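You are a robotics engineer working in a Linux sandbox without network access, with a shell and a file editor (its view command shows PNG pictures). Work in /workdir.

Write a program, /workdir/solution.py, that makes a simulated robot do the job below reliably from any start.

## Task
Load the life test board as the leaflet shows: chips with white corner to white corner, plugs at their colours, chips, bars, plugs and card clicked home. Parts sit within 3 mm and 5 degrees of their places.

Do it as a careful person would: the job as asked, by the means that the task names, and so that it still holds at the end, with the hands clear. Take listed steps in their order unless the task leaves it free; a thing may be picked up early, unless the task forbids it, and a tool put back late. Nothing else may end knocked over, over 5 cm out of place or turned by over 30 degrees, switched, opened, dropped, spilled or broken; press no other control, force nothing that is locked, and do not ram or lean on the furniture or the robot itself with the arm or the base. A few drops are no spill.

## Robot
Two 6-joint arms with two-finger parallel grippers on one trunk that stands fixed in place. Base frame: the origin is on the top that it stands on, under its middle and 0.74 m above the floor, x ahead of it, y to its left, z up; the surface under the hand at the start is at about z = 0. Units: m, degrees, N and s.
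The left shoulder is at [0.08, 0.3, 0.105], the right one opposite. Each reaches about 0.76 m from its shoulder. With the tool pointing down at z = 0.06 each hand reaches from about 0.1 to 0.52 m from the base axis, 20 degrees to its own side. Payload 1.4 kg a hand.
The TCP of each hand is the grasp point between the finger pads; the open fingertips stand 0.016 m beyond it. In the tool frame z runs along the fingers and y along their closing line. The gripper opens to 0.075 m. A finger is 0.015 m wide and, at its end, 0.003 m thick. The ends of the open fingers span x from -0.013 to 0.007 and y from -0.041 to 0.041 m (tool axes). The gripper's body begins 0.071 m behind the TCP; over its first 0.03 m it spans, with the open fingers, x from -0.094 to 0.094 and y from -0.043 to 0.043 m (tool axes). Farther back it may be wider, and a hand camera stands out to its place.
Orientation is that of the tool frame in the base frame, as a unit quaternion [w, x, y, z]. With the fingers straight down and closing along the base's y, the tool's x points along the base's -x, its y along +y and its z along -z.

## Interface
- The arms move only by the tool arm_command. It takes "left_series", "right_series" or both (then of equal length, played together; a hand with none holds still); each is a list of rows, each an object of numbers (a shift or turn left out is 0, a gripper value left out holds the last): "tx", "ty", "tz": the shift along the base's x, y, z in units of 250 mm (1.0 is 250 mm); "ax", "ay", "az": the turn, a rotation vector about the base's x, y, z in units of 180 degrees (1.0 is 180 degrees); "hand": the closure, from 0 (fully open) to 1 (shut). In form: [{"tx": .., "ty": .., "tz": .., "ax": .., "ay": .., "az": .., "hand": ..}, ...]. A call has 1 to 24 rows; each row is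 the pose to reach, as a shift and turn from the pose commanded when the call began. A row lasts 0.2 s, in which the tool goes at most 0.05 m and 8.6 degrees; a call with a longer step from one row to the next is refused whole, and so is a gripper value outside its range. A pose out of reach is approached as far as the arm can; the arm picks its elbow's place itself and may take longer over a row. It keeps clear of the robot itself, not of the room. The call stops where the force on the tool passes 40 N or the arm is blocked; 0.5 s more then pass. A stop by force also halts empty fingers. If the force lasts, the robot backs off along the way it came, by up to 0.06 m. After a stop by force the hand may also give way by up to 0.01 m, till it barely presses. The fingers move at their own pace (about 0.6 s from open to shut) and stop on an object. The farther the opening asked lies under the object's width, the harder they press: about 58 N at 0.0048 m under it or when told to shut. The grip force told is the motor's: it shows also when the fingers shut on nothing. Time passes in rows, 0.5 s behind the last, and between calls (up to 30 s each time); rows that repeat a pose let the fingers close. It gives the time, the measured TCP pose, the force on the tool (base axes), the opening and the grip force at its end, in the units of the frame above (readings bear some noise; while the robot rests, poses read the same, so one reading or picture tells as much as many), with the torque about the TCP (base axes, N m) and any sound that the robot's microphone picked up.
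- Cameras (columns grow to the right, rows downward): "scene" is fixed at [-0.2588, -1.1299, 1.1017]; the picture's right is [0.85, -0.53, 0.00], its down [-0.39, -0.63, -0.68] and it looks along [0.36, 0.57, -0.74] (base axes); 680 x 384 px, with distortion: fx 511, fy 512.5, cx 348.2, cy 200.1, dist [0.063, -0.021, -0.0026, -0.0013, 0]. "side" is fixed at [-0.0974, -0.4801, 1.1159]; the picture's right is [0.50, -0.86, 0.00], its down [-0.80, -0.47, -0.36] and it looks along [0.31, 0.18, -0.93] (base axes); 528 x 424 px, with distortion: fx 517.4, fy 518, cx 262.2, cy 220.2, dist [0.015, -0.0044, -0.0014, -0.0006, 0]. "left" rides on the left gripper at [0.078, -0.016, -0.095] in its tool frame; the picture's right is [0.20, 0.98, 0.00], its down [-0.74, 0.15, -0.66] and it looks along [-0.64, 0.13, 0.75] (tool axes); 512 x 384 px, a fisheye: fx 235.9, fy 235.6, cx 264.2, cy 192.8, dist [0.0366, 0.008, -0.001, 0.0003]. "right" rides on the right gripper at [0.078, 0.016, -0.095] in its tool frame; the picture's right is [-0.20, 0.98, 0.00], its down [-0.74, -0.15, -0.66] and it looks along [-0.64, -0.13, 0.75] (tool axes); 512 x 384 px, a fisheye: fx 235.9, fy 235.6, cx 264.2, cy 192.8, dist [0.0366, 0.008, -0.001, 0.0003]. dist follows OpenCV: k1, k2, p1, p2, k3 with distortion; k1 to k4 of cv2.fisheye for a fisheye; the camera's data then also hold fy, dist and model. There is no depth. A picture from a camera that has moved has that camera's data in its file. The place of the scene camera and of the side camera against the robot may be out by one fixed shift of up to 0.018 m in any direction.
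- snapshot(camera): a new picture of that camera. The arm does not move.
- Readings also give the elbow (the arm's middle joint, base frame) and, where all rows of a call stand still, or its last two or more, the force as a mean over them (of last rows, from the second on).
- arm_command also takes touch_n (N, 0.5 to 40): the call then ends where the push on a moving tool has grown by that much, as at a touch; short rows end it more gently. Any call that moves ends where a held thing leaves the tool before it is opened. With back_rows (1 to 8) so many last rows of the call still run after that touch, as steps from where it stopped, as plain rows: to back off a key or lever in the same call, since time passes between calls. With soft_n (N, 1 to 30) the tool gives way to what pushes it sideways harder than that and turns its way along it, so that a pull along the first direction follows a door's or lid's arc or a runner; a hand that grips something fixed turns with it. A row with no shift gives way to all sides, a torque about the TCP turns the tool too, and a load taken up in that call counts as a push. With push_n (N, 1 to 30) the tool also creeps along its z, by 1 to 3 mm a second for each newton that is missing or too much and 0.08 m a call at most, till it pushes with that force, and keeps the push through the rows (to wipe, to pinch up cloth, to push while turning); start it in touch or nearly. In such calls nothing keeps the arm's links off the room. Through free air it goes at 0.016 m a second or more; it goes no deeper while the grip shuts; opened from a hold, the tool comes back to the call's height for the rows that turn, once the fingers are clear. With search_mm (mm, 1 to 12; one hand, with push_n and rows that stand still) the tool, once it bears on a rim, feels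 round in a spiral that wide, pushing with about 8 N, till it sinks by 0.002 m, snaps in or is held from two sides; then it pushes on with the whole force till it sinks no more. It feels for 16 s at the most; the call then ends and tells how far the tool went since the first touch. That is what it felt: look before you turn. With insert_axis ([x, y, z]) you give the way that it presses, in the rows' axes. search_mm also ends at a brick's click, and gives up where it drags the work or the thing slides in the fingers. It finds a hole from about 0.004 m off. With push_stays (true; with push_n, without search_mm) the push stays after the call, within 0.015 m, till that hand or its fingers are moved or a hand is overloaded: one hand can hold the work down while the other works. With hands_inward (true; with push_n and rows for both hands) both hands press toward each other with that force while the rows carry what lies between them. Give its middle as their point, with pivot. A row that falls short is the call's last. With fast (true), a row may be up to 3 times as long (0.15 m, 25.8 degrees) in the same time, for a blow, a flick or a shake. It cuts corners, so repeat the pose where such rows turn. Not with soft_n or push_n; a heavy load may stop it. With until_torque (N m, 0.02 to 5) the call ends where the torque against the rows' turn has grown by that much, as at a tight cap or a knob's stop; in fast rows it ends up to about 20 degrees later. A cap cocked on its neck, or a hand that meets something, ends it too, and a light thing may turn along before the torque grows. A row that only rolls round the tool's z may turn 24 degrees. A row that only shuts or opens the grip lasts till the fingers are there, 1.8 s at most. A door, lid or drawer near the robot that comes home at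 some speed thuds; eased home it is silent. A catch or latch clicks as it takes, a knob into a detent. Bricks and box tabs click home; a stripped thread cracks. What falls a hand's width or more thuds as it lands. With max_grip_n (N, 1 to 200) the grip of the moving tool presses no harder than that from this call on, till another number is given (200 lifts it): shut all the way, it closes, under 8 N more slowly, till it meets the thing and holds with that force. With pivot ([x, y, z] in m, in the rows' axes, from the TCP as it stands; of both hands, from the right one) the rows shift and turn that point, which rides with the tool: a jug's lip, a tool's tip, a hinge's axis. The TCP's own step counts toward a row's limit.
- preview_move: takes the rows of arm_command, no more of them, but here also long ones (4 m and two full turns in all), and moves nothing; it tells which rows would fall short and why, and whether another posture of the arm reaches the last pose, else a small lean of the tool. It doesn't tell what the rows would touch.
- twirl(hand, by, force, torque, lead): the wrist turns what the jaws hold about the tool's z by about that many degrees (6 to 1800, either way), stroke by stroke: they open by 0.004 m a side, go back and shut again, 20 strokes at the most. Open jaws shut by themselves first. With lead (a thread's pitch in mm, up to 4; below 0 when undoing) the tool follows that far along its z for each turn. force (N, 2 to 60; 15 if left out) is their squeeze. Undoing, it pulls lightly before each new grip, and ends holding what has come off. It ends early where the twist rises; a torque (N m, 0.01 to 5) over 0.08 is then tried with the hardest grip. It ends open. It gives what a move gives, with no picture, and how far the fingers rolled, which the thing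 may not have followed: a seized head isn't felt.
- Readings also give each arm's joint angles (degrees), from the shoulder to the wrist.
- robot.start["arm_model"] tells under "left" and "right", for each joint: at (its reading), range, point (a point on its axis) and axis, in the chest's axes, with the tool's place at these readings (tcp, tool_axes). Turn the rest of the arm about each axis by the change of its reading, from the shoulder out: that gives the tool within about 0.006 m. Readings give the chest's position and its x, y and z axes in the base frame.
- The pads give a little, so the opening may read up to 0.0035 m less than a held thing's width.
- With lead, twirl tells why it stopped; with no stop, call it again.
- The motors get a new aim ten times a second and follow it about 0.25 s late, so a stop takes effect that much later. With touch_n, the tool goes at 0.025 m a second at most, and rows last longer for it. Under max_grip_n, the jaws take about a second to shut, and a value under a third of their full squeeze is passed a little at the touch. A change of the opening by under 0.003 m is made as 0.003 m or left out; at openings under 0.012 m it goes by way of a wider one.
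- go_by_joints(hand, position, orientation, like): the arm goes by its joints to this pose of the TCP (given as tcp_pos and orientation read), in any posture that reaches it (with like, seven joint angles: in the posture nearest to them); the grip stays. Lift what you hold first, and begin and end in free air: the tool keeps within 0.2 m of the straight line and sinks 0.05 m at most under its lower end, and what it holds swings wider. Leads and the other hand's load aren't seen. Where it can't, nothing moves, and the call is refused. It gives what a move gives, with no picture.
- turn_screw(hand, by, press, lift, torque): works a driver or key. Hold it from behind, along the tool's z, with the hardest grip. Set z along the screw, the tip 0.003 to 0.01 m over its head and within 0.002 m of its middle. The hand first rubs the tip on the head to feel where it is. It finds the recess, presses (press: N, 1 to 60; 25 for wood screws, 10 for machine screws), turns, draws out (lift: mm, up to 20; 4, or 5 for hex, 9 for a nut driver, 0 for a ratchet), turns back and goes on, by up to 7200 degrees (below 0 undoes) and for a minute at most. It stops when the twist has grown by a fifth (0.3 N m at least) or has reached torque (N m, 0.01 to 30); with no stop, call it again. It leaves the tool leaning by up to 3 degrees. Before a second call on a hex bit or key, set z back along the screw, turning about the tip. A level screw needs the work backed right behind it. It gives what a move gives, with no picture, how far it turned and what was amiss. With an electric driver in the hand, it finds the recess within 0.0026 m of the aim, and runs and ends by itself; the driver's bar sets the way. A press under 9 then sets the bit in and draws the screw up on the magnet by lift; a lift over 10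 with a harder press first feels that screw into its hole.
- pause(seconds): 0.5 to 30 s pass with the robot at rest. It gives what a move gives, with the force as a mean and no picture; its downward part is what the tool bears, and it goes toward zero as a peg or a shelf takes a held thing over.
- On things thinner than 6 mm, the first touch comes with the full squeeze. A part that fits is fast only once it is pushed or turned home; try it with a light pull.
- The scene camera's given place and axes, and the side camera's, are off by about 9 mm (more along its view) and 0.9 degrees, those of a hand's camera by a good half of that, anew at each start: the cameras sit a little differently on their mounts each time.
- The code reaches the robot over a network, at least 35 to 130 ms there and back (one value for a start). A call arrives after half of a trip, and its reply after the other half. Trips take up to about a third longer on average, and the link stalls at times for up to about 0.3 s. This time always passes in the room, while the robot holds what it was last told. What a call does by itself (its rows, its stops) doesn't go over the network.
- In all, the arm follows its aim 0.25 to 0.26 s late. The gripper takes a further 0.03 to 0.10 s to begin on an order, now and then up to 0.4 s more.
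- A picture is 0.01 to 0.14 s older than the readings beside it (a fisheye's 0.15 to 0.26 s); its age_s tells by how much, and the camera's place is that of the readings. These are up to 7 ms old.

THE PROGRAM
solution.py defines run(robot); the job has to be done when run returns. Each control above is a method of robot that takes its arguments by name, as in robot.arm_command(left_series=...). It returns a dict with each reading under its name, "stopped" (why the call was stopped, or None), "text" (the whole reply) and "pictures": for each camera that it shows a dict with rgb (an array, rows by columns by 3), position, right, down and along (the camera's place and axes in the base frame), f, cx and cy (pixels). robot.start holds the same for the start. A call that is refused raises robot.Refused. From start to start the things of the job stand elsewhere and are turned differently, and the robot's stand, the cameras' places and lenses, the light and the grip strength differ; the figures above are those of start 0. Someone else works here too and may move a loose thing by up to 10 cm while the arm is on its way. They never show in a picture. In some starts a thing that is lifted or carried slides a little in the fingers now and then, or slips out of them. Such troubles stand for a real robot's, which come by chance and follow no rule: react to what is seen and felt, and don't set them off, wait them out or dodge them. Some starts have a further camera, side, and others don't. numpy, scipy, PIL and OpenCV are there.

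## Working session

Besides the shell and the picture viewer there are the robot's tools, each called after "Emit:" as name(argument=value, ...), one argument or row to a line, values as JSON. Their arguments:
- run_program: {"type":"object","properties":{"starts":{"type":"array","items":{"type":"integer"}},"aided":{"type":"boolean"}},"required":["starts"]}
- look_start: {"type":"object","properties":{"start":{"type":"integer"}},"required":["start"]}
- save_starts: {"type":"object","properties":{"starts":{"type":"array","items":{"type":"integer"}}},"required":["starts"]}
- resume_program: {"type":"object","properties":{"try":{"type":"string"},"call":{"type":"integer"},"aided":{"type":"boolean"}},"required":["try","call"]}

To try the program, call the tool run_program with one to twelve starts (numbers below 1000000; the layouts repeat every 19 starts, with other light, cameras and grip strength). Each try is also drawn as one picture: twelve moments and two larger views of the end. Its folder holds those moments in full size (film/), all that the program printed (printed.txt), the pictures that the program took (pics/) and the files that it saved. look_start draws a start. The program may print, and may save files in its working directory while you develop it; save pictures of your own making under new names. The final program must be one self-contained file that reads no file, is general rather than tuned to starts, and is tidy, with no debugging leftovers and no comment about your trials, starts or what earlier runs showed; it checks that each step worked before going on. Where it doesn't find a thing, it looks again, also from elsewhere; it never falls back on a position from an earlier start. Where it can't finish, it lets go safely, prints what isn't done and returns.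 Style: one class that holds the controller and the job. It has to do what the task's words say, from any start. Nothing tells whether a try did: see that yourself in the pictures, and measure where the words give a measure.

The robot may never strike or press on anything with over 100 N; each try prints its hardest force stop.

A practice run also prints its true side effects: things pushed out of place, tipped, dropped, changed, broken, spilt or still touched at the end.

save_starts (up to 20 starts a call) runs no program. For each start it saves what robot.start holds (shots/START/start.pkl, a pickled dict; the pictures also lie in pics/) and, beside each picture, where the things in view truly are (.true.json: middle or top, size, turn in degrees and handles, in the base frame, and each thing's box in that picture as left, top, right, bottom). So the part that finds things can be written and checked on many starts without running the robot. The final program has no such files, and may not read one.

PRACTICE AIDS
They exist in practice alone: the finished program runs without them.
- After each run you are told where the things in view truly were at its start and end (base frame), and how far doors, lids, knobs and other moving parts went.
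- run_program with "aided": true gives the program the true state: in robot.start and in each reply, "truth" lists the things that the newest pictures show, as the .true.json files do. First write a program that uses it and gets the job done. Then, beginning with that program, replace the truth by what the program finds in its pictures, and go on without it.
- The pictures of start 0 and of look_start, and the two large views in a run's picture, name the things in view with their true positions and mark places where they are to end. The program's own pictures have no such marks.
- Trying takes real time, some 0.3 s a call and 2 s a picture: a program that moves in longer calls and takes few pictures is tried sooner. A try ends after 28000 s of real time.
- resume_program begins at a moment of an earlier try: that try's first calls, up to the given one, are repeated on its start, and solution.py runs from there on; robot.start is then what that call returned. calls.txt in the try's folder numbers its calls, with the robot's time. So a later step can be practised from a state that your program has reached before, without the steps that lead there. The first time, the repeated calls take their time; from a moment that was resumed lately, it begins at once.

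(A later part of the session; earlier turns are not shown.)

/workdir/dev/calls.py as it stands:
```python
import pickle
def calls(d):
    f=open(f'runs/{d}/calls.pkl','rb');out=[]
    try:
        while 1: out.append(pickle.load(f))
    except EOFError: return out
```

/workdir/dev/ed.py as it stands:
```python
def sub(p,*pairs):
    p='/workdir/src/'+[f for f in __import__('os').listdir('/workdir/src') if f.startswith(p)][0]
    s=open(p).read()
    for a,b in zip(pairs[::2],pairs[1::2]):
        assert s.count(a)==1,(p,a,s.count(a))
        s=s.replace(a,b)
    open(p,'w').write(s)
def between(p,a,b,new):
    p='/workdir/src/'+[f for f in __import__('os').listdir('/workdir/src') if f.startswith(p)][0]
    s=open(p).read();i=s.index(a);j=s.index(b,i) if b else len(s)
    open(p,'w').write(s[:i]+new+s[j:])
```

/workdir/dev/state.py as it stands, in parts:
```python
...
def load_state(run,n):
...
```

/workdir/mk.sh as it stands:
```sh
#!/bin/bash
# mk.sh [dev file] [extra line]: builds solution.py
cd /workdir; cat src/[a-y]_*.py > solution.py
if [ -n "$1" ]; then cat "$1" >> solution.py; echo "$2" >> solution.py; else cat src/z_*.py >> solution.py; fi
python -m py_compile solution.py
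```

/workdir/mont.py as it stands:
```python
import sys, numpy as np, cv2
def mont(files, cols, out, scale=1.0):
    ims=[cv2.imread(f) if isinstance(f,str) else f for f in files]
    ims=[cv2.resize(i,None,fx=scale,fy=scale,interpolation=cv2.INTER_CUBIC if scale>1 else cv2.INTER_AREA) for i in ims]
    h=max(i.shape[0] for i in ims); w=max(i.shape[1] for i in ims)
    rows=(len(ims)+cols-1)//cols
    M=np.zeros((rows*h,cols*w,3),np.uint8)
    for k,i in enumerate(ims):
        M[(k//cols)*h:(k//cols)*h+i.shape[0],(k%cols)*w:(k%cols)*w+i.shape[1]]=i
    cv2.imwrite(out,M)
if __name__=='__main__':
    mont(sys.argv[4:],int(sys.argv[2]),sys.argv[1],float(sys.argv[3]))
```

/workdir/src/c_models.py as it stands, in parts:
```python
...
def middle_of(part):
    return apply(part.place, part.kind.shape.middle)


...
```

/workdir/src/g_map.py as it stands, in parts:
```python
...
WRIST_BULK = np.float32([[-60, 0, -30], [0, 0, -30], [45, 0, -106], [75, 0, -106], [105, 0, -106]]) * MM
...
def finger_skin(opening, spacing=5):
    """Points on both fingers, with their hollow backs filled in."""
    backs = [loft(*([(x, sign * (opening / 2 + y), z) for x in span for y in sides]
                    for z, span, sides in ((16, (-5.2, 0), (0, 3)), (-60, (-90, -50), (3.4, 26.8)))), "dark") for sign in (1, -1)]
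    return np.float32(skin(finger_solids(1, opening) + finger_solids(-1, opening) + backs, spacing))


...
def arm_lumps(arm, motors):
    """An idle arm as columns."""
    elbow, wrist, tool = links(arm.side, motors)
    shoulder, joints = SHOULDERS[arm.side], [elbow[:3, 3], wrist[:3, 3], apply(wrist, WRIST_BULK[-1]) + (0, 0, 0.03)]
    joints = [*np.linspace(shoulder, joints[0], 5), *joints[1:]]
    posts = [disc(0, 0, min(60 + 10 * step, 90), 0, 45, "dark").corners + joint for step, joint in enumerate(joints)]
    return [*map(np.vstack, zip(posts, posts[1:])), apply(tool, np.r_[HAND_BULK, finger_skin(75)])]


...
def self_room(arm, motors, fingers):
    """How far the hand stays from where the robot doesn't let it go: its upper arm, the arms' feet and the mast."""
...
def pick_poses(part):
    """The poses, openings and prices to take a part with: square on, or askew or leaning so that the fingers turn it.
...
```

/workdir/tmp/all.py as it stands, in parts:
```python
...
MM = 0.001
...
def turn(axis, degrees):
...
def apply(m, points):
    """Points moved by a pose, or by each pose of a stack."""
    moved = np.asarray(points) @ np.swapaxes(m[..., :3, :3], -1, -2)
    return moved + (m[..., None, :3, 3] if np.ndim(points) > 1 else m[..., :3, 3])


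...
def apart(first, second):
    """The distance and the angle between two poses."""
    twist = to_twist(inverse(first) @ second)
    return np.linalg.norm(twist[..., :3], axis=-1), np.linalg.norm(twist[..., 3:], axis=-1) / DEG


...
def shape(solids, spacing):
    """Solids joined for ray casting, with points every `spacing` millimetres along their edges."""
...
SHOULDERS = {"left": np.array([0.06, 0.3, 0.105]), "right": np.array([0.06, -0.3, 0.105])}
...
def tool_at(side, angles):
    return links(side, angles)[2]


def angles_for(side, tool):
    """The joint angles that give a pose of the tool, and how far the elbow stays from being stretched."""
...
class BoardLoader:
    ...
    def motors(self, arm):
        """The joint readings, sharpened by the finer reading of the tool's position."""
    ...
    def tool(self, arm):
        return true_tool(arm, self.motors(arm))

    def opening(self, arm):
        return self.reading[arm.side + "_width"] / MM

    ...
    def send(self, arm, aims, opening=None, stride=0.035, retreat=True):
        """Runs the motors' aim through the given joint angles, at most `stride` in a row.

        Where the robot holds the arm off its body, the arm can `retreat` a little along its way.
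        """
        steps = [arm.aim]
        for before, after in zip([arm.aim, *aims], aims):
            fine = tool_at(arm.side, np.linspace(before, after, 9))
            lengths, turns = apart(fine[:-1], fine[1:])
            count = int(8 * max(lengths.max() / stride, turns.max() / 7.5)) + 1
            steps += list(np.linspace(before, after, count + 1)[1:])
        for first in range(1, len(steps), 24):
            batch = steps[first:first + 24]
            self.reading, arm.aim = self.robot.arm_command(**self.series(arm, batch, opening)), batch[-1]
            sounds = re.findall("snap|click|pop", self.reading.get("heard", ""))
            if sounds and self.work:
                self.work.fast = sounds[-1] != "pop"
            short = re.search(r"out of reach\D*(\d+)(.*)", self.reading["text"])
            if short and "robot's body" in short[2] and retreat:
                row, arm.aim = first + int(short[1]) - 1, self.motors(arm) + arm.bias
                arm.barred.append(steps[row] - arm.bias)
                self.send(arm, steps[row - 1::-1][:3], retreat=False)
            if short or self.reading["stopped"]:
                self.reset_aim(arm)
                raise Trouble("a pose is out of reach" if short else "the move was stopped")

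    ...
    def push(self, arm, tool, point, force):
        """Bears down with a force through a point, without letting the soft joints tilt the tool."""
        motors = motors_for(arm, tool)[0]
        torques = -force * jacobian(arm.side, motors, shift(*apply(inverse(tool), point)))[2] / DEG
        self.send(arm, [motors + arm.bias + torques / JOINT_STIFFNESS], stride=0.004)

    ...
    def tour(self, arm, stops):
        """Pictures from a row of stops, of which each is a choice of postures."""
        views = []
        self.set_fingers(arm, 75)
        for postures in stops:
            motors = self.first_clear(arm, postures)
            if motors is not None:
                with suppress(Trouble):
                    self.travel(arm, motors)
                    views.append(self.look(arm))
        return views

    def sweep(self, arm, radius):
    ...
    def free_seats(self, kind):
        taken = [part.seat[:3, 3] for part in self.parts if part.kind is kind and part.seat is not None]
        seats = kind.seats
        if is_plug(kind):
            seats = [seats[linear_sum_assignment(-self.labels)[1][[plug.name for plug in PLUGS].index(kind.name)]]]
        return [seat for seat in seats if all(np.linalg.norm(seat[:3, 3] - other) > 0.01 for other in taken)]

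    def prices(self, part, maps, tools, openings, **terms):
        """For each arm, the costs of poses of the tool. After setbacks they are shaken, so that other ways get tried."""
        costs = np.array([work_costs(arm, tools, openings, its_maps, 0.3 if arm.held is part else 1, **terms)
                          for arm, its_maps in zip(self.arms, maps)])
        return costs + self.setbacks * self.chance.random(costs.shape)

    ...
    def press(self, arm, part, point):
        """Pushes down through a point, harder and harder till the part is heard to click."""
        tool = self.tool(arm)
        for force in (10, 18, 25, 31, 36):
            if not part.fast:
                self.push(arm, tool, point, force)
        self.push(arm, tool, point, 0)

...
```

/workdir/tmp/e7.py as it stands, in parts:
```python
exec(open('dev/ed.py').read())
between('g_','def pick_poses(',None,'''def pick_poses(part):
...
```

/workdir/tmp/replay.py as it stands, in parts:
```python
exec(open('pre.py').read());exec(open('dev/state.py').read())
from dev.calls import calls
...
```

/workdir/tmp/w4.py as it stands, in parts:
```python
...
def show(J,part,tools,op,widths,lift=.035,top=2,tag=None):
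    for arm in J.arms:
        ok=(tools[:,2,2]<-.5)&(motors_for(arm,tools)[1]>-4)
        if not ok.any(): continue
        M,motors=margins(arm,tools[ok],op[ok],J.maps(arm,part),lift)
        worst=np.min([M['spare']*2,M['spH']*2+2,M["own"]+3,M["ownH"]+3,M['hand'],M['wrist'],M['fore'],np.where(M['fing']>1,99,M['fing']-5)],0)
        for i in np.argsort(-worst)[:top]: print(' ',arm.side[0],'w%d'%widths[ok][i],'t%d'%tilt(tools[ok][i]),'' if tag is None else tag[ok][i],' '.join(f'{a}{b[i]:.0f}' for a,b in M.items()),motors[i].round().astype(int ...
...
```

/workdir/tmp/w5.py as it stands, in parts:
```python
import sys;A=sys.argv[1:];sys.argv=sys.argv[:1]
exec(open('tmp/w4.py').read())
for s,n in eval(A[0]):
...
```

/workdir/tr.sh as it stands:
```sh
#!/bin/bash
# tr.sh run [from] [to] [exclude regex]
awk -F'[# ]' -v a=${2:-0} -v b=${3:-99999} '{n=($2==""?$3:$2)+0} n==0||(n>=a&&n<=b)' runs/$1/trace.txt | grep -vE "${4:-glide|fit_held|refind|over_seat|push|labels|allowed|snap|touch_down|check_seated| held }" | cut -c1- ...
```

Emit:
run_program(
  starts=[100,105,106,107,109,110],
)

```text
start 100: the program ran to its end; ended at 1223 s after 970 calls; force stops 0; side effects: none; picture: runs/030_start100/film.png
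truly, at the start (base frame, m): heat sink middle [0.049, 0.087, 0.013], turned -150.0 degrees; heat sink middle [0.077, -0.143, 0.013], turned -113.0 degrees; heat sink middle [0.453, 0.211, 0.013], turned 146.0 degrees; ceramic chip middle [0.185, -0.082, 0.017], turned 33.0 degrees; clamp bar middle [0.54, 0.508, 0.006], turned 32.0 degrees; red load plug middle [0.67, 0.279, 0.007], turned -143.0 degrees; ceramic chip middle [0.248, -0.041, 0.017], turned 33.0 degrees; clamp bar middle [0.549, 0.584, 0.006], turned 38.0 degrees; yellow load plug middle [0.581, 0.323, 0.007], turned 118.0 degrees; ceramic chip middle [0.311, 0.0, 0.017], turned 33.0 degrees; clamp bar middle [0.633, 0.58, 0.006], turned 56.0 degrees; white load plug middle [0.664, 0.356, 0.007], turned -149.0 degrees; pattern card middle [0.494, 0.444, 0.032], turned 67.0 degrees; card block middle [0.493, 0.443, 0.007], turned 67.0 degrees; plug carrier middle [0.605, 0.435, 0.005], turned 45.0 degrees; chip stand middle [0.248, -0.041, 0.006], turned 33.0 degrees
truly, at the end (base frame, m): heat sink middle [0.348, 0.287, 0.045], turned -135.0 degrees; heat sink middle [0.292, 0.231, 0.045], turned 45.0 degrees; heat sink middle [0.406, 0.344, 0.045], turned 45.0 degrees; ceramic chip middle [0.349, 0.287, 0.028], turned 45.0 degrees; clamp bar middle [0.349, 0.287, 0.064], turned -135.0 degrees; red load plug middle [0.34, 0.183, 0.032], turned -135.0 degrees; ceramic chip middle [0.406, 0.344, 0.028], turned 44.0 degrees; clamp bar middle [0.293, 0.231, 0.064], turned 45.0 degrees; yellow load plug middle [0.397, 0.239, 0.032], turned 45.0 degrees; ceramic chip middle [0.293, 0.231, 0.028], turned 45.0 degrees; clamp bar middle [0.406, 0.344, 0.064], turned 45.0 degrees; white load plug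 middle [0.454, 0.296, 0.032], turned 45.0 degrees; pattern card middle [0.444, 0.382, 0.046], turned 45.0 degrees; card block middle [0.493, 0.442, 0.007], turned 67.0 degrees; board leaflet middle [0.221, 0.589, 0.133], turned 24.0 degrees; plug carrier middle [0.605, 0.435, 0.005], turned 45.0 degrees

start 105: the program ran to its end; ended at 859 s after 747 calls; force stops 0; side effects: none; picture: runs/030_start105/film.png
truly, at the start (base frame, m): heat sink middle [0.102, 0.028, 0.013], turned -7.0 degrees; heat sink middle [0.389, -0.129, 0.013], turned -67.0 degrees; heat sink middle [0.293, 0.095, 0.013], turned 103.0 degrees; ceramic chip middle [0.185, 0.18, 0.017], turned -90.0 degrees; clamp bar middle [0.271, -0.473, 0.006], turned -85.0 degrees; red load plug middle [0.027, -0.485, 0.007], turned -33.0 degrees; ceramic chip middle [0.185, 0.105, 0.017], turned -90.0 degrees; clamp bar middle [0.329, -0.55, 0.006], turned -117.0 degrees; yellow load plug middle [0.139, -0.358, 0.007], turned -36.0 degrees; ceramic chip middle [0.185, 0.03, 0.017], turned -90.0 degrees; clamp bar middle [0.241, -0.651, 0.006], turned -168.0 degrees; white load plug middle [0.107, -0.549, 0.007], turned 111.0 degrees; pattern card middle [0.321, -0.383, 0.032], turned -81.0 degrees; card block middle [0.32, -0.382, 0.007], turned -81.0 degrees; board leaflet middle [0.563, -0.221, 0.133], turned -93.0 degrees; chip stand middle [0.185, 0.105, 0.006], turned -90.0 degrees
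truly, at the end (base frame, m): heat sink middle [0.255, -0.12, 0.045], turned -90.0 degrees; heat sink middle [0.255, -0.201, 0.045], turned -90.0 degrees; heat sink middle [0.255, -0.281, 0.045], turned 90.0 degrees; ceramic chip middle [0.256, -0.12, 0.028], turned -90.0 degrees; clamp bar middle [0.256, -0.28, 0.064], turned -90.0 degrees; red load plug middle [0.189, -0.12, 0.032], turned 90.0 degrees; ceramic chip middle [0.256, -0.28, 0.028], turned -90.0 degrees; clamp bar middle [0.256, -0.12, 0.064], turned -90.0 degrees; yellow load plug middle [0.189, -0.2, 0.032], turned 90.0 degrees; ceramic chip middle [0.256, -0.2, 0.028], turned -90.0 degrees; clamp bar middle [0.256, -0.2, 0.064], turned -90.0 degrees; white load plug middle [0.189, -0.28, 0.033], turned 89.0 degrees; pattern card middle [0.256, -0.334, 0.046], turned -90.0 degrees; plug carrier middle [0.18, -0.485, 0.005], turned -90.0 degrees

start 106: the program ran to its end; ended at 1891 s after 1495 calls; force stops 0; side effects: none; picture: runs/030_start106/film.png
truly, at the start (base frame, m): heat sink middle [0.264, 0.476, 0.013], turned -95.0 degrees; heat sink middle [0.321, 0.673, 0.013], turned -119.0 degrees; heat sink middle [0.35, 0.358, 0.013], turned 3.0 degrees; ceramic chip middle [0.107, 0.595, 0.017], turned -80.0 degrees; clamp bar middle [0.214, -0.087, 0.006], turned -85.0 degrees; red load plug middle [0.013, -0.16, 0.007], turned -78.0 degrees; ceramic chip middle [0.12, 0.521, 0.017], turned -80.0 degrees; clamp bar middle [0.3, -0.166, 0.006], turned -99.0 degrees; yellow load plug middle [0.05, 0.138, 0.007], turned -96.0 degrees; ceramic chip middle [0.132, 0.447, 0.017], turned -80.0 degrees; clamp bar middle [0.248, -0.265, 0.006], turned -47.0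 degrees; white load plug middle [0.057, -0.088, 0.007], turned 32.0 degrees; pattern card middle [0.255, 0.003, 0.032], turned -72.0 degrees; board leaflet middle [0.525, 0.198, 0.133], turned -80.0 degrees; card block middle [0.255, 0.005, 0.007], turned -72.0 degrees; plug carrier middle [0.13, -0.085, 0.005], turned -90.0 degrees
truly, at the end (base frame, m): heat sink middle [0.205, 0.2, 0.045], turned -90.0 degrees; heat sink middle [0.207, 0.281, 0.045], turned 90.0 degrees; heat sink middle [0.205, 0.121, 0.045], turned 90.0 degrees; clamp bar middle [0.206, 0.2, 0.064], turned -90.0 degrees; red load plug middle [0.013, -0.16, 0.007], turned -78.0 degrees; clamp bar middle [0.206, 0.28, 0.064], turned 90.0 degrees; yellow load plug middle [0.139, 0.2, 0.032], turned -90.0 degrees; clamp bar middle [0.206, 0.12, 0.064], turned 90.0 degrees; white load plug middle [0.139, 0.12, 0.032], turned 89.0 degrees; pattern card middle [0.255, 0.003, 0.032], turned -72.0 degrees; chip stand middle [0.12, 0.521, 0.006], turned -80.0 degrees
Not done: 1 x red plug
Not done: 1 x pattern card

start 107: the program ran to its end; ended at 1202 s after 941 calls; force stops 0; side effects: lt card is still touched; picture: runs/030_start107/film.png
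truly, at the start (base frame, m): heat sink middle [0.389, 0.351, 0.013], turned -115.0 degrees; heat sink middle [0.331, 0.156, 0.013], turned 128.0 degrees; heat sink middle [0.367, 0.014, 0.013], turned -8.0 degrees; ceramic chip middle [0.217, 0.297, 0.017], turned -94.0 degrees; clamp bar middle [0.264, -0.304, 0.006], turned -73.0 degrees; red load plug middle [0.373, -0.398, 0.007], turned -171.0 degrees; ceramic chip middle [0.212, 0.222, 0.017], turned -94.0 degrees; clamp bar middle [0.431, -0.294, 0.006], turned -176.0 degrees; yellow load plug middle [0.002, -0.191, 0.007], turned -109.0 degrees; ceramic chip middle [0.208, 0.148, 0.017], turned -94.0 degrees; clamp bar middle [0.231, -0.474, 0.006], turned 164.0 degrees; white load plug middle [0.137, -0.232, 0.007], turned 147.0 degrees; pattern card middle [0.357, -0.227, 0.032], turned -102.0 degrees; card block middle [0.358, -0.226, 0.007], turned -102.0 degrees; chip stand middle [0.212, 0.222, 0.006], turned -94.0 degrees; plug carrier middle [0.18, -0.335, 0.005], turned -90.0 degrees
truly, at the end (base frame, m): heat sink middle [0.256, 0.03, 0.045], turned -90.0 degrees; heat sink middle [0.255, -0.05, 0.045], turned 90.0 degrees; heat sink middle [0.256, -0.13, 0.045], turned -90.0 degrees; ceramic chip middle [0.256, 0.03, 0.028], turned -90.0 degrees; clamp bar middle [0.256, -0.13, 0.064], turned -90.0 degrees; red load plug middle [0.19, 0.03, 0.032], turned 90.0 degrees; ceramic chip middle [0.256, -0.05, 0.028], turned -90.0 degrees; clamp bar middle [0.256, 0.03, 0.064], turned -90.0 degrees; yellow load plug middle [0.19, -0.05, 0.032], turned 90.0 degrees; ceramic chip middle [0.256, -0.13, 0.028], turned -90.0 degrees; clamp bar middle [0.256, -0.05, 0.064], turned -90.0 degrees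; white load plug middle [0.19, -0.13, 0.033], turned 91.0 degrees; pattern card middle [0.256, -0.184, 0.065], turned -90.0 degrees; card block middle [0.357, -0.226, 0.007], turned -102.0 degrees; plug carrier middle [0.18, -0.335, 0.005], turned -90.0 degrees; board leaflet middle [0.539, 0.056, 0.133], turned -88.0 degrees
CRASH

start 109: the program ran to its end; ended at 1945 s after 1527 calls; force stops 0; side effects: none; picture: runs/030_start109/film.png
truly, at the start (base frame, m): heat sink middle [0.442, 0.554, 0.013], turned -95.0 degrees; heat sink middle [-0.031, 0.502, 0.013], turned 80.0 degrees; heat sink middle [0.314, 0.401, 0.013], turned 141.0 degrees; ceramic chip middle [0.19, 0.605, 0.017], turned -96.0 degrees; clamp bar middle [0.315, -0.092, 0.006], turned -108.0 degrees; red load plug middle [-0.059, -0.082, 0.007], turned 26.0 degrees; ceramic chip middle [0.183, 0.53, 0.017], turned -96.0 degrees; clamp bar middle [0.225, -0.163, 0.006], turned 99.0 degrees; yellow load plug middle [0.062, 0.141, 0.007], turned 70.0 degrees; ceramic chip middle [0.175, 0.456, 0.017], turned -96.0 degrees; clamp bar middle [0.193, -0.262, 0.006], turned 95.0 degrees; white load plug middle [0.025, -0.096, 0.007], turned -30.0 degrees; pattern card middle [0.3, -0.018, 0.032], turned -123.0 degrees; board leaflet middle [0.508, 0.107, 0.133], turned -83.0 degrees; chip stand middle [0.183, 0.53, 0.006], turned -96.0 degrees; card block middle [0.301, -0.017, 0.007], turned -123.0 degrees
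truly, at the end (base frame, m): heat sink middle [0.206, 0.28, 0.045], turned -90.0 degrees; heat sink middle [0.206, 0.2, 0.045], turned -90.0 degrees; heat sink middle [0.205, 0.12, 0.045], turned 90.0 degrees; clamp bar middle [0.206, 0.2, 0.064], turned -90.0 degrees; red load plug middle [-0.059, -0.082, 0.007], turned 26.0 degrees; clamp bar middle [0.206, 0.28, 0.064], turned 90.0 degrees; yellow load plug middle [0.139, 0.2, 0.032], turned -90.0 degrees; clamp bar middle [0.206, 0.12, 0.064], turned -90.0 degrees; white load plug middle [0.138, 0.12, 0.032], turned 89.0 degrees; pattern card middle [0.3, -0.018, 0.032], turned -123.0 degrees; chip stand middle [0.183, 0.53, 0.006], turned -96.0 degrees
Not done: 1 x red plug
Not done: 1 x pattern card

start 110: the program ran to its end; ended at 1773 s after 1480 calls; force stops 0; side effects: none; picture: runs/030_start110/film.png
truly, at the start (base frame, m): heat sink middle [0.38, 0.646, 0.013], turned -157.0 degrees; heat sink middle [0.324, 0.468, 0.013], turned -94.0 degrees; heat sink middle [0.008, 0.546, 0.013], turned 78.0 degrees; ceramic chip middle [0.152, 0.624, 0.017], turned -90.0 degrees; clamp bar middle [0.264, -0.074, 0.006], turned -96.0 degrees; red load plug middle [-0.014, -0.119, 0.007], turned 155.0 degrees; ceramic chip middle [0.152, 0.549, 0.017], turned -90.0 degrees; clamp bar middle [0.26, -0.144, 0.006], turned -62.0 degrees; yellow load plug middle [0.108, 0.004, 0.007], turned -91.0 degrees; ceramic chip middle [0.152, 0.474, 0.017], turned -90.0 degrees; clamp bar middle [0.28, -0.237, 0.006], turned -15.0 degrees; white load plug middle [0.176, 0.025, 0.007], turned 95.0 degrees; pattern card middle [0.292, -0.024, 0.032], turned -91.0 degrees; board leaflet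 middle [0.509, 0.078, 0.133], turned -77.0 degrees; card block middle [0.292, -0.023, 0.007], turned -91.0 degrees; chip stand middle [0.152, 0.549, 0.006], turned -90.0 degrees
truly, at the end (base frame, m): heat sink middle [0.206, 0.28, 0.045], turned -90.0 degrees; heat sink middle [0.205, 0.12, 0.045], turned -90.0 degrees; heat sink middle [0.206, 0.2, 0.045], turned -90.0 degrees; clamp bar middle [0.206, 0.2, 0.064], turned -90.0 degrees; red load plug middle [-0.014, -0.119, 0.007], turned 155.0 degrees; clamp bar middle [0.206, 0.28, 0.064], turned -90.0 degrees; yellow load plug middle [0.139, 0.2, 0.033], turned -90.0 degrees; clamp bar middle [0.206, 0.12, 0.064], turned 90.0 degrees; white load plug middle [0.14, 0.12, 0.032], turned -91.0 degrees; pattern card middle [0.292, -0.024, 0.032], turned -91.0 degrees; chip stand middle [0.152, 0.549, 0.006], turned -90.0 degrees
Not done: 1 x red plug
Not done: 1 x pattern card
```

```bash
cd /workdir; python sum.py 030_start100 030_start105 | cut -c1-200 | grep -v "^#[0-9]* \(chip\|heat\|clamp\).*[0-9]  *\(\*snap \)\?$" ; python sum.py 030_start107:600:2000 | cut -c1-700; for r in 106 109 110; do python sum.py 030_start$r:500:1100 | cut -c1-200; done
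```

```text
== 030_start100
#65 survey 
#91 chip(330,70,0,y60) 1.4L >SL0 rim0.2 p-3. *snap 
#367 heat(456,205,0,y136) 1.6L [#371 the part needs another grip <pick] 
#462 clamp(634,584,0,y56) 27.8L >SL49 p-5.5 {#494 athe arm would meet the robot's body; short by} {#495 athe arm would meet the robot's body; short by} [#496 a pose is out of reach <send] >SL49 p-3. {
#628 clamp(559,532,0,y31) 17.5L [#632 the part isn't where it was <refind] 
#670 white(673,344,7,y-147) 24.1L >TL42 
#696 white(505,175,0,y150) 2.2L >SL9 rim-0.7 p-1.5 *snap 
#740 yellow(568,315,7,y119) 20.5L >TL9 
#764 yellow(234,121,7,y-30) 16.7R >TR42 
#792 yellow(225,105,0,y90) 2.0L >SL3 rim-0.3 p-0.1 p-2.6 *snap 
#845 red(679,289,7,y-53) 16.4L [#849 the part needs another grip <pick] 
#850 red(677,268,7,y-143) 23.8L >TL41 
#875 red(505,210,0,y150) 3.2L >SL0 rim0.2 p-0.2 p-2.2 *snap 
#926 pattern(493,446,4,y66) 2.5L >SL12 rim0.5 p-3.1 *snap 
END cpu 198 MB 712 missing [0, 0, 0, 0, 0, 0, 0]
== 030_start105
#74 survey 
#437 white(94,-551,7,y110) 19.9R >TR41 
#463 white(120,-490,0,y-90) 3.3R >SR1 rim-1.4 p-2.8 *snap 
#508 yellow(148,-346,7,y-37) 31.2R {#517 athe arm would meet the robot's body; short by} 
REFUSED go_by_joints it found no way there; nothing moved [#519 a pose is out of reach <send] 
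#520 yellow(148,-346,7,y-36) 33.6R >TR8 
#544 yellow(278,-525,7,y-90) 18.3R >TR41 
#567 yellow(225,-595,0,y90) 3.2R >SR15 rim-0.8 p-3. *snap 
#611 red(36,-471,7,y-33) 16.8R >TR56 
#635 red(260,-490,0,y90) 1.5R >SR8 rim-1.3 p-0.2 p-0.3 p-0.2 p-2.5 *snap 
#702 pattern(321,-384,4,y99) 1.7R >SR1 rim0.8 p-4.3 *snap 
END cpu 89 MB 326 missing [0, 0, 0, 0, 0, 0, 0]
== 030_start107
>TR57 
#615 yellow(85,-105,0,y120) 2.0R >SR8 rim-1. p-0.2 p-2.2 *snap 
#666 red(368,-374,7,y9) 17.3R [#670 the part needs another grip <pick] 
#671 red(375,-409,7,y8) 26.2R [#684 the fingers didn't close on the part <pick] 
#685 red(372,-412,7,y7) 28.3R [#697 the fingers didn't close on the part <pick] 
#698 red(373,-412,7,y7) 27.6R [#710 the fingers didn't close on the part <pick] 
#711 red(376,-411,7,y8) 30.1R [#723 the fingers didn't close on the part <pick] 
#724 red(376,-411,7,y8) 28.6R >TR41 
#748 red(260,-350,0,y0) 4.2R >SR8 rim0.4 p-2.6 *snap 
#793 pattern(357,-226,4,y78) 1.4R >SR2 rim-3. p0.1 p-0. p0. p-0.1 p-0.2 p-0.2 p0. p-0. p-0.2 p-0.2 p-0.5 p-0.1 p-0. p-0.4 p-0.3 [#941 the part doesn't enter its seat <enter] 
fter(self,o,*a,**k)| ~~~~~^^^^^^^^^^^^^^^| File "solution.py", line 1710, in <lambda>| wrap('plan',lambda J,m,p:f"{p.kind.name} {where(p.place)} price {m.price:.1f} {m.arm.side} "+('held' if m.arm.held else f"skew{apart(m.start,m.grip)[1]:.0f} open{m.opening:.0f}")+f" w{m.width} tilt {tilt(p.place@m.grip)}>{tilt(m.place@m.grip)} to {where(m.place)} {'seat' if m.seat is not None else 'spot'}")| ^^^^^^^|AttributeError: 'types.SimpleNamespace' object has no attribute 'start'. Did you mean: 'seat'?| 
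END cpu 163 MB 322 missing [0, 0, 0, 0, 0, 0, 1]
== 030_start106
>SL7 p-4. *snap 
#521 clamp(303,-169,0,y81) 9.8L >SL14 p-5.4 *snap 
#556 white(51,-78,7,y33) 21.3R >TR0 
#583 white(225,-87,7,y0) 17.4R [#590 the part isn't where it was <refind] 
#662 survey 
#662 white(225,-89,7,y-1) 19.9R [#672 the part has moved <pick] 
#673 white(225,-78,7,y1) 20.5R >TR41 
#697 white(190,-70,0,y-150) 2.8R >SR2 rim-0.7 p-1.5 *snap 
#741 yellow(60,135,7,y-96) 22.7R >TR2 
#766 yellow(181,-54,7,y30) 17.7R >TR57 
#791 yellow(190,-70,0,y180) 2.9L >SL8 rim-0.5 p-0.3 p-3.2 *snap 
#846 red(26,-158,7,y-78) infL 
#917 survey 
#917 red(26,-158,7,y-78) infL 
#989 survey 
#989 red(26,-158,7,y-78) infL 
#1061 survey 
#1061 red(26,-158,7,y-78) infL 
END cpu 204 MB 372 missing [0, 0, 0, 0, 0, 1, 1]
== 030_start109
p-6.8 *snap 
#509 white(33,-85,7,y-30) 16.8R [#520 the part isn't where it was <refind] 
#592 survey 
#592 white(32,-83,7,y-30) 19.6R [#602 the part isn't where it was <refind] 
#675 survey 
#675 white(31,-83,7,y-30) 22.4R >TR42 
#702 white(225,-35,0,y-150) 2.8L >SL16 rim-1. p-0.3 p-2.8 *snap 
#757 yellow(49,146,7,y70) 20.9L >TL5 
#782 yellow(190,18,7,y0) 17.1R >TR41 
#808 yellow(190,-70,0,y-150) 2.0L >SL2 rim-0.8 p-0.1 p-0.2 p-0.3 p-2.9 *snap 
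#878 red(-67,-69,7,y27) infL 
#949 survey 
#949 red(-67,-69,7,y27) infL 
#1021 survey 
#1021 red(-67,-69,7,y27) infL 
#1093 survey 
#1093 red(-67,-69,7,y27) infL 
END cpu 262 MB 341 missing [0, 0, 0, 0, 0, 1, 1]
== 030_start110
p-4.9 *snap 
#518 clamp(278,-236,0,y165) 2.8R >SR7 p-2.9 *snap 
#556 clamp(262,-143,0,y118) 6.1L >SL14 p-4.6 *snap 
#594 white(163,23,7,y95) 19.9L >TL3 
#619 white(181,-19,7,y30) 17.3R >TR57 
#647 white(190,-35,0,y-150) 2.6L >SL1 rim-0.1 p0.1 p-0.2 p-0.2 p-2.4 *snap 
#717 yellow(123,4,7,y-91) 21.4R >TR6 
#745 yellow(206,-26,7,y-60) 17.8R >TR41 
#768 yellow(190,-70,0,y-120) 2.5L >SL1 rim-0.5 p-0.2 p-0.1 p-2.8 *snap 
#831 red(-18,-132,7,y154) infL 
#902 survey 
#902 red(-18,-132,7,y154) infL 
#974 survey 
#974 red(-20,-132,7,y155) infL 
#1046 survey 
#1046 red(-20,-132,7,y155) infL 
END cpu 230 MB 340 missing [0, 0, 0, 0, 0, 1, 1]
```

```bash
cd /workdir && cat > tmp/w7.py <<'E'
import sys;A=sys.argv[1:];sys.argv=sys.argv[:1]
exec(open('tmp/w4.py').read());exec(open('dev/state.py').read())
for run,n in eval(A[0]):
    J=load_state(run,n);part=J.args[0];kind=part.kind;print(run,kind.name,(middle_of(part)/MM).round(),J.arms[0].terms.round(1),J.arms[1].terms.round(1),J.arms[0].parking.round())
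    t,o,pr=pick_poses(part);ok=np.isfinite(pr).ravel()
    show(J,part,t.reshape(-1,4,4)[ok],o.ravel()[ok],np.tile(part.kind.widths,len(t))[ok],tag=np.repeat(np.arange(len(t)),t.shape[1])[ok],top=1)
    print('seat');show(J,part,J.board@J.free_seats(kind)[0]@kind.grips,kind.widths+8,kind.widths,top=int(A[1]),tag=kind.prices.round(1))
E
python tmp/w7.py "[('030_start106',846),('030_start109',878),('030_start110',831)]" 5
```

```text
030_start106 red plug [  12. -161.    7.] [ -0.1   0.4   0.   -2.6  -0.7  -2.1   0.4  -0.    1.3  -0.  -10.5  -0.1  -0.9  -0.   -1.1] [-0.1  0.1  0.8 -0.9 -0.7 -4.7  0.5 -0.1  0.1 -0.2 -0.3  2.5  0.6 -0.3 -1. ] [119.  27.  63.  84.  90.   0.]
  l w26 t13 9 spare19 spH19 own25 ownH28 hand60 wrist154 fore197 fing4 [-88, 31, 89, 49, 96, -99]
  r w26 t14 2 spare16 spH16 own27 ownH27 hand40 wrist121 fore202 fing5 [130, -3, 135, 60, 98, -27]
seat
  l w14 t48 1.1 spare13 spH2 own-8 ownH-7 hand13 wrist31 fore149 fing8 [59, 7, 145, 75, 113, -21]
  l w14 t14 1.1 spare14 spH5 own-8 ownH2 hand21 wrist81 fore191 fing2 [-50, -24, 144, 74, 83, 41]
  l w14 t48 0.6 spare14 spH3 own-9 ownH-8 hand11 wrist29 fore147 fing6 [58, 7, 146, 74, 114, -21]
  l w14 t14 0.6 spare15 spH6 own-9 ownH0 hand17 wrist78 fore188 fing-1 [-50, -24, 144, 73, 83, 42]
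  l w14 t48 0.0 spare15 spH4 own-10 ownH-9 hand-4 wrist27 fore145 fing2 [58, 7, 146, 73, 114, -22]
  r w14 t55 0.0 spare32 spH30 own13 ownH29 hand-35 wrist110 fore167 fing-3 [80, 36, 91, -2, 82, 0]
  r w14 t55 1.1 spare33 spH31 own15 ownH31 hand-41 wrist142 fore171 fing7 [80, 34, 93, -2, 82, 0]
  r w14 t55 0.6 spare32 spH30 own14 ownH30 hand-43 wrist140 fore169 fing-0 [80, 35, 92, -2, 82, 0]
  r w14 t48 1.1 spare28 spH25 own18 ownH31 hand-49 wrist137 fore161 fing3 [80, 37, 82, 12, 83, -1]
  r w14 t48 0.6 spare27 spH25 own17 ownH30 hand-52 wrist135 fore159 fing0 [80, 38, 82, 12, 83, -1]
030_start109 red plug [-61. -81.   7.] [ 0.4  0.1  0.4  2.6  1.  -0.9  0.1 -0.1  0.6  0.  12.9  1.7 -1.   0.3 -0.7] [ 0.2 -0.1  1.1  1.   0.9 -0.2  0.3 -0.1  0.8 -0.4  7.7  1.9 -0.  -0.4 -1. ] [126.  31.  57.  84.  88.   2.]
  l w26 t21 6 spare16 spH9 own27 ownH36 hand35 wrist107 fore91 fing1 [-95, 47, 68, 72, 108, -60]
  r w26 t35 3 spare19 spH19 own29 ownH32 hand45 wrist174 fore211 fing3 [127, -24, 150, 19, 103, 22]
seat
  l w14 t14 1.1 spare17 spH8 own-11 ownH-3 hand21 wrist89 fore192 fing2 [-58, -28, 145, 71, 82, 32]
  l w14 t14 0.6 spare17 spH8 own-12 ownH-5 hand17 wrist86 fore189 fing-1 [-58, -28, 146, 71, 82, 32]
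  l w14 t14 0.0 spare18 spH9 own-14 ownH-6 hand14 wrist82 fore185 fing-4 [-58, -28, 147, 70, 82, 33]
  l w14 t7 1.1 spare16 spH8 own-16 ownH-5 hand29 wrist110 fore199 fing4 [-53, -35, 146, 72, 86, 38]
  l w14 t21 1.1 spare17 spH7 own-5 ownH-1 hand20 wrist70 fore181 fing-9 [-63, -20, 144, 71, 80, 27]
  r w14 t55 0.0 spare32 spH30 own14 ownH28 hand-35 wrist110 fore167 fing-3 [81, 36, 90, -4, 81, -4]
  r w14 t55 1.1 spare33 spH31 own17 ownH30 hand-41 wrist114 fore171 fing7 [81, 34, 92, -4, 81, -4]
  r w14 t55 0.6 spare32 spH30 own16 ownH29 hand-43 wrist112 fore169 fing-0 [81, 35, 91, -4, 81, -4]
  r w14 t48 1.1 spare27 spH25 own18 ownH29 hand-47 wrist137 fore161 fing3 [81, 37, 81, 10, 82, -5]
  r w14 t48 0.6 spare27 spH25 own17 ownH27 hand-50 wrist134 fore158 fing0 [81, 38, 81, 10, 82, -5]
030_start110 red plug [ -12. -119.    7.] [ 0.3  0.5  0.3 -1.3  0.8 -3.4  0.3 -0.1  1.3 -0.  -3.1  3.1 -0.9  0.2 -1.4] [ 0.2  0.4  0.6 -0.9  0.6 -0.2  0.7 -0.   0.3 -0.2 -1.6  1.4  0.6 -0.3 -1.1] [123.  29.  60.  84.  89.  -0.]
  l w28 t21 6 spare27 spH20 own28 ownH37 hand67 wrist166 fore63 fing1 [-97, 34, 81, 60, 111, 82]
  r w28 t11 9 spare20 spH20 own38 ownH44 hand68 wrist158 fore224 fing1 [126, -11, 138, 47, 98, -28]
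seat
  l w14 t14 1.1 spare15 spH6 own-6 ownH4 hand21 wrist85 fore192 fing2 [-53, -25, 144, 73, 82, 41]
  l w14 t14 0.6 spare15 spH6 own-7 ownH2 hand17 wrist82 fore189 fing-1 [-52, -25, 145, 73, 82, 41]
  l w14 t7 1.1 spare15 spH6 own-10 ownH2 hand29 wrist105 fore200 fing3 [-47, -32, 145, 73, 86, 47]
  l w14 t7 0.6 spare15 spH7 own-11 ownH0 hand25 wrist101 fore197 fing-0 [-47, -32, 146, 73, 86, 47]
  l w14 t7 0.0 spare16 spH8 own-11 ownH-1 hand21 wrist97 fore193 fing-4 [-46, -31, 146, 72, 85, 47]
  r w14 t55 0.0 spare32 spH30 own18 ownH33 hand-35 wrist111 fore168 fing-3 [80, 36, 90, -2, 80, -5]
  r w14 t55 1.1 spare32 spH30 own20 ownH35 hand-41 wrist135 fore172 fing7 [80, 34, 92, -2, 80, -5]
  r w14 t55 0.6 spare32 spH30 own19 ownH34 hand-43 wrist133 fore170 fing-0 [80, 35, 91, -2, 80, -5]
  r w14 t48 1.1 spare27 spH25 own23 ownH36 hand-48 wrist138 fore189 fing3 [80, 38, 81, 13, 81, -6]
  r w14 t48 0.6 spare27 spH24 own22 ownH35 hand-51 wrist136 fore160 fing0 [80, 38, 81, 13, 81, -6]
```

```bash
cd /workdir && grep -h terms runs/026_start88/trace.txt | head -1 | cut -c1-400; ls -la runs/030_start100 | head; cat dev/calls.py; cat > tmp/w8.py <<'E'
exec(open('pre.py').read());exec(open('dev/state.py').read())
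for run in ('030_start100','030_start105'):
    C=calls(run)
    for n,(name,k,o) in enumerate(C):
        if name=='arm_command' and "robot's body" in o['text']:
            J=load_state(run,n);J.reading=o;arm=J.arms['right_series' in k];arm.barred=[];q=J.motors(arm);f=finger_skin(round(J.opening(arm)),8)
            qt=angles_for(arm.side,J.tool(arm))[0]
            print(run,n,arm.side,q.round(),round(J.opening(arm)),'own read',(self_room(arm,np.array([q,q+arm.bias,qt,qt+arm.bias]),f)/MM).round(1),(J.tool(arm)[:3,3]/MM).round(),J.motors(J.arms[arm is J.arms[0]]).round(),arm.terms[[3,4,5,10,11]].round(1),re.search(r'\(row.*?\)',o['text'])[0][-32:])
E
python tmp/w8.py; W=250 ./tr.sh 030_start100 462 560
```

```text
 labels [0. 0. 23.46 0. 23.56 0. 19.82 0. 0.] terms [0.49 -0.06 -0.02 -1.82 1.7 -1.85 0.63 0. 0.53 -0.13 -7.12 1.16 -3.86 0.34 -1.09] [-0.37 0.08 0.1 0.85 -0.66 5.11 0.61 -0. 0.51 -0.11 3.68 -1.3 -2.81 -0.24 -0.82]
total 127048
drwxr-xr-x  4 agent agent      4096 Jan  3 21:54 .
drwxr-xr-x 80 agent agent      4096 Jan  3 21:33 ..
-rw-r--r--  1 agent agent 122671429 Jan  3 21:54 calls.pkl
-rw-r--r--  1 agent agent     21495 Jan  1  1970 calls.txt
drwxr-xr-x  2 agent agent      4096 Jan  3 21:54 film
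-rw-r--r--  1 agent agent   1343034 Jan  1  1970 film.png
drwxr-xr-x  2 agent agent     20480 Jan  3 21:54 pics
-rw-r--r--  1 agent agent         0 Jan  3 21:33 printed.txt
-rw-r--r--  1 agent agent     95003 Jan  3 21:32 solution.py
import pickle
def calls(d):
    f=open(f'runs/{d}/calls.pkl','rb');out=[]
    try:
        while 1: out.append(pickle.load(f))
    except EOFError: return out
#462 t556 plan clamp bar (634,584,0,y56) price 27.8 left skew30 open37 w16 tilt 48>48 to (225,70,0,y60) spot
 #494 arm_command {'left hand out of reach, approached as far as the arm can': "row 10 (row 10: the arm would meet the robot's body; short by 0.006 m and 1.0 degrees)"}
 #495 arm_command {'left hand out of reach, approached as far as the arm can': "row 1 (row 1: the arm would meet the robot's body; short by 0.026 m and 6.0 degrees)"}
 #514 arm_command {'left hand out of reach, approached as far as the arm can': "row 10 (row 10: the arm would meet the robot's body; short by 0.003 m and 1.0 degrees)"}
 #515 arm_command {'left hand out of reach, approached as far as the arm can': "row 1 (row 1: the arm would meet the robot's body; short by 0.027 m and 6.0 degrees)"}
#526 t639 plan clamp bar (190,35,0,y60) price 2.1 left skew0 open34 w16 tilt 7>7 to (292,230,58,y45) seat
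END cpu 198 MB 712 missing [0, 0, 0, 0, 0, 0, 0]Traceback (most recent call last):
  File "/workdir/tmp/w8.py", line 4, in <module>
    for n,(name,k,o) in enumerate(C):
          ^^^^^^^^^^
ValueError: too many values to unpack (expected 3)
```

```bash
cd /workdir && sed -i 's/in enumerate(C):/in list(enumerate(C))[1:]:/' tmp/w8.py && python tmp/w8.py; W=180 ./tr.sh 030_start100 478 526 "glide|refind|labels|over_seat"
```

```text
030_start100 494 left [ -0. -35. 150.  26. 122.  33.] 15 own read [44.5 44.5 42.2 42.3] [290. 230.  72.] [-123.   28.   60.   84.   91.    0.] [ 1.1 -0.3 -1.3  4.9 -1.2] hort by 0.006 m and 1.0 degrees)
030_start100 495 left [ -0. -35. 150.  26. 122.  33.] 15 own read [44.5 44.5 42.2 42.3] [290. 230.  72.] [-123.   28.   60.   84.   91.    0.] [ 1.1 -0.3 -1.3  4.9 -1.2] hort by 0.026 m and 6.0 degrees)
030_start100 514 left [ -0. -36. 150.  26. 122.  34.] 15 own read [44.9 46.1 40.5 41.7] [288. 231.  71.] [-123.   28.   60.   84.   91.    0.] [ 0.4 -0.3 -1.5  4.6  0.3] hort by 0.003 m and 1.0 degrees)
030_start100 515 left [ -0. -36. 150.  26. 122.  34.] 15 own read [44.9 46.1 40.5 41.7] [288. 231.  71.] [-123.   28.   60.   84.   91.    0.] [ 0.4 -0.3 -1.5  4.6  0.3] hort by 0.027 m and 6.0 degrees)
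030_start105 517 right [-28. -25. 144.  73.  83. -83.] 38 own read [7.1 6.9 7.5 7.3] [ 138. -366.   38.] [123.  29.  60.  83.  89.  -1.] [-0.9 -1.3 -0.1 -3.3 -0.5] hort by 0.004 m and 0.0 degrees)
#480 t582 fit_held [0.2 -3.9 -1. 0.8 -0.6 0.3] w15.0 m0.82
#484 t586 fit_held [0.1 -4.1 -0.9 0.7 -0.7 0.1] w15.0 m0.86
#489 t590 fit_held [0.1 -4.8 -1. 0.5 -0.8 -0.3] w15.0 m0.90
#489 t590 touch_down clamp ba [0. 0. 0.] [-0.2 -2.1 -5.5 -0.3 0. -0.4]
#492 t593 fit_held [0.2 -4.8 -1. 0.6 0.4 0.1] w15.0 m0.88
#493 t596 push 10N off [-2.2 -0.4 -1.3] F [1.3, 0.6, 9.1]
 #494 arm_command {'left hand out of reach, approached as far as the arm can': "row 10 (row 10: the arm would meet the robot's body; short by 0.006 m and 1.0 degrees)"}
 #495 arm_command {'left hand out of reach, approached as far as the arm can': "row 1 (row 1: the arm would meet the robot's body; short by 0.026 m and 6.0 degrees)"}
#496 TROUBLE Trouble('a pose is out of reach') < load step insert press push send send
#497 t602 plan clamp bar (633,582,0,y55) price 8.6 left held w16 tilt 49>49 to (292,230,58,y45) seat
#500 t606 fit_held [0.2 -3.9 -0.9 0.8 -0.2 0.4] w15.0 m0.90
#504 t610 fit_held [0.2 -4.1 -1. 0.7 -0.7 0.3] w15.0 m0.84
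#509 t614 fit_held [-0. -4.7 -0.9 0.5 -0.7 -0.5] w15.0 m0.88
#509 t614 touch_down clamp ba [0. 0. 0.] [1. -1.5 -3. -0.8 -0.4 -0.6]
#512 t616 fit_held [0.2 -4.9 -0.9 0.6 0.7 0.] w15.0 m0.79
#513 t620 push 10N off [-1.4 0.1 -1.1] F [0.8, 0.5, 9.1]
 #514 arm_command {'left hand out of reach, approached as far as the arm can': "row 10 (row 10: the arm would meet the robot's body; short by 0.003 m and 1.0 degrees)"}
 #515 arm_command {'left hand out of reach, approached as far as the arm can': "row 1 (row 1: the arm would meet the robot's body; short by 0.027 m and 6.0 degrees)"}
#516 TROUBLE Trouble('a pose is out of reach') < load step insert press push send send
#517 t625 plan clamp bar (633,582,0,y55) price 11.6 left held w16 tilt 49>49 to (190,35,0,y60) spot
#520 t632 fit_held [0.1 -4.3 -0.8 0.5 0.5 -0.1] w15.0 m0.83
#526 t639 plan clamp bar (190,35,0,y60) price 2.1 left skew0 open34 w16 tilt 7>7 to (292,230,58,y45) seat
END cpu 198 MB 712 missing [0, 0, 0, 0, 0, 0, 0]
```

```bash
cd /workdir && cat > tmp/e8.py <<'E'
exec(open('dev/ed.py').read())
sub('g_','''    shoulder, joints = SHOULDERS[arm.side], [elbow[:3, 3], wrist[:3, 3], apply(wrist, WRIST_BULK[-1]) + (0, 0, 0.03)]
    joints = [*np.linspace(shoulder, joints[0], 5), *joints[1:]]
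''','''    shoulder = SHOULDERS[arm.side] + apply(turn("z", motors[0]), (0.02, 0, 0))
    joints = [*np.linspace(shoulder, elbow[:3, 3], 5), wrist[:3, 3], apply(wrist, WRIST_BULK[-1]) + (0, 0, 0.03)]
''')
between('m_','''            short = re.search(r"out of reach''','''            if short or self''','''            short = re.search(r"out of reach\\D*(\\d+)(.*body; short by ([\\d.]+))?", self.reading["text"])
            if short and short[2] and retreat:
                way = np.array(steps[first + int(short[1]) - 1::-1][:4])
                length = apart(*tool_at(arm.side, way[:2]))[0]
                arm.aim = way[0] + (way[1] - way[0]) * min(1, float(short[3]) / max(length, MM))
                arm.barred.append(way[0] - arm.bias)
                self.send(arm, way[1:], retreat=False)
''')
sub('p_','''        for force in (10, 18, 25, 31, 36):
            if not part.fast:
                self.push(arm, tool, point, force)
''','''        with suppress(Trouble):
            for force in (10, 18, 25, 31, 36):
                if not part.fast:
                    self.push(arm, tool, point, force)
''')
E
python tmp/e8.py && ./mk.sh && python tmp/w7.py "[('030_start106',846),('030_start109',878),('030_start110',831)]" 4 | grep "  r w14\|  r w26"
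```

```text
  r w26 t14 2 spare16 spH16 own27 ownH27 hand40 wrist121 fore202 fing5 [130, -3, 135, 60, 98, -27]
  r w14 t34 1.1 spare13 spH8 own21 ownH30 hand29 wrist167 fore197 fing4 [81, 50, 53, 43, 85, -2]
  r w14 t34 0.6 spare13 spH8 own20 ownH28 hand18 wrist164 fore194 fing1 [81, 50, 52, 43, 85, -2]
  r w14 t41 1.1 spare21 spH18 own20 ownH31 hand-5 wrist158 fore176 fing3 [81, 42, 70, 27, 84, -2]
  r w14 t41 0.0 spare21 spH17 own18 ownH29 hand4 wrist153 fore170 fing-2 [81, 44, 68, 27, 84, -2]
  r w26 t35 3 spare19 spH19 own29 ownH32 hand45 wrist174 fore211 fing3 [127, -24, 150, 19, 103, 22]
  r w14 t34 1.1 spare12 spH7 own15 ownH22 hand29 wrist154 fore196 fing4 [82, 50, 52, 41, 84, -6]
  r w14 t34 0.6 spare12 spH7 own14 ownH21 hand18 wrist151 fore193 fing1 [82, 51, 51, 41, 84, -6]
  r w14 t41 1.1 spare21 spH18 own16 ownH25 hand-5 wrist157 fore175 fing3 [81, 43, 69, 25, 83, -5]
  r w14 t41 0.0 spare20 spH17 own15 ownH22 hand4 wrist151 fore170 fing-2 [81, 44, 67, 25, 83, -5]
  r w14 t34 1.1 spare12 spH7 own23 ownH32 hand29 wrist152 fore198 fing4 [81, 50, 51, 44, 83, -7]
  r w14 t34 0.6 spare12 spH7 own22 ownH30 hand18 wrist149 fore195 fing1 [81, 51, 51, 43, 83, -7]
  r w14 t41 1.1 spare21 spH17 own25 ownH34 hand-5 wrist160 fore177 fing3 [80, 43, 68, 27, 82, -6]
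  r w14 t41 0.0 spare20 spH17 own22 ownH31 hand4 wrist154 fore172 fing-2 [80, 44, 67, 27, 82, -6]
```

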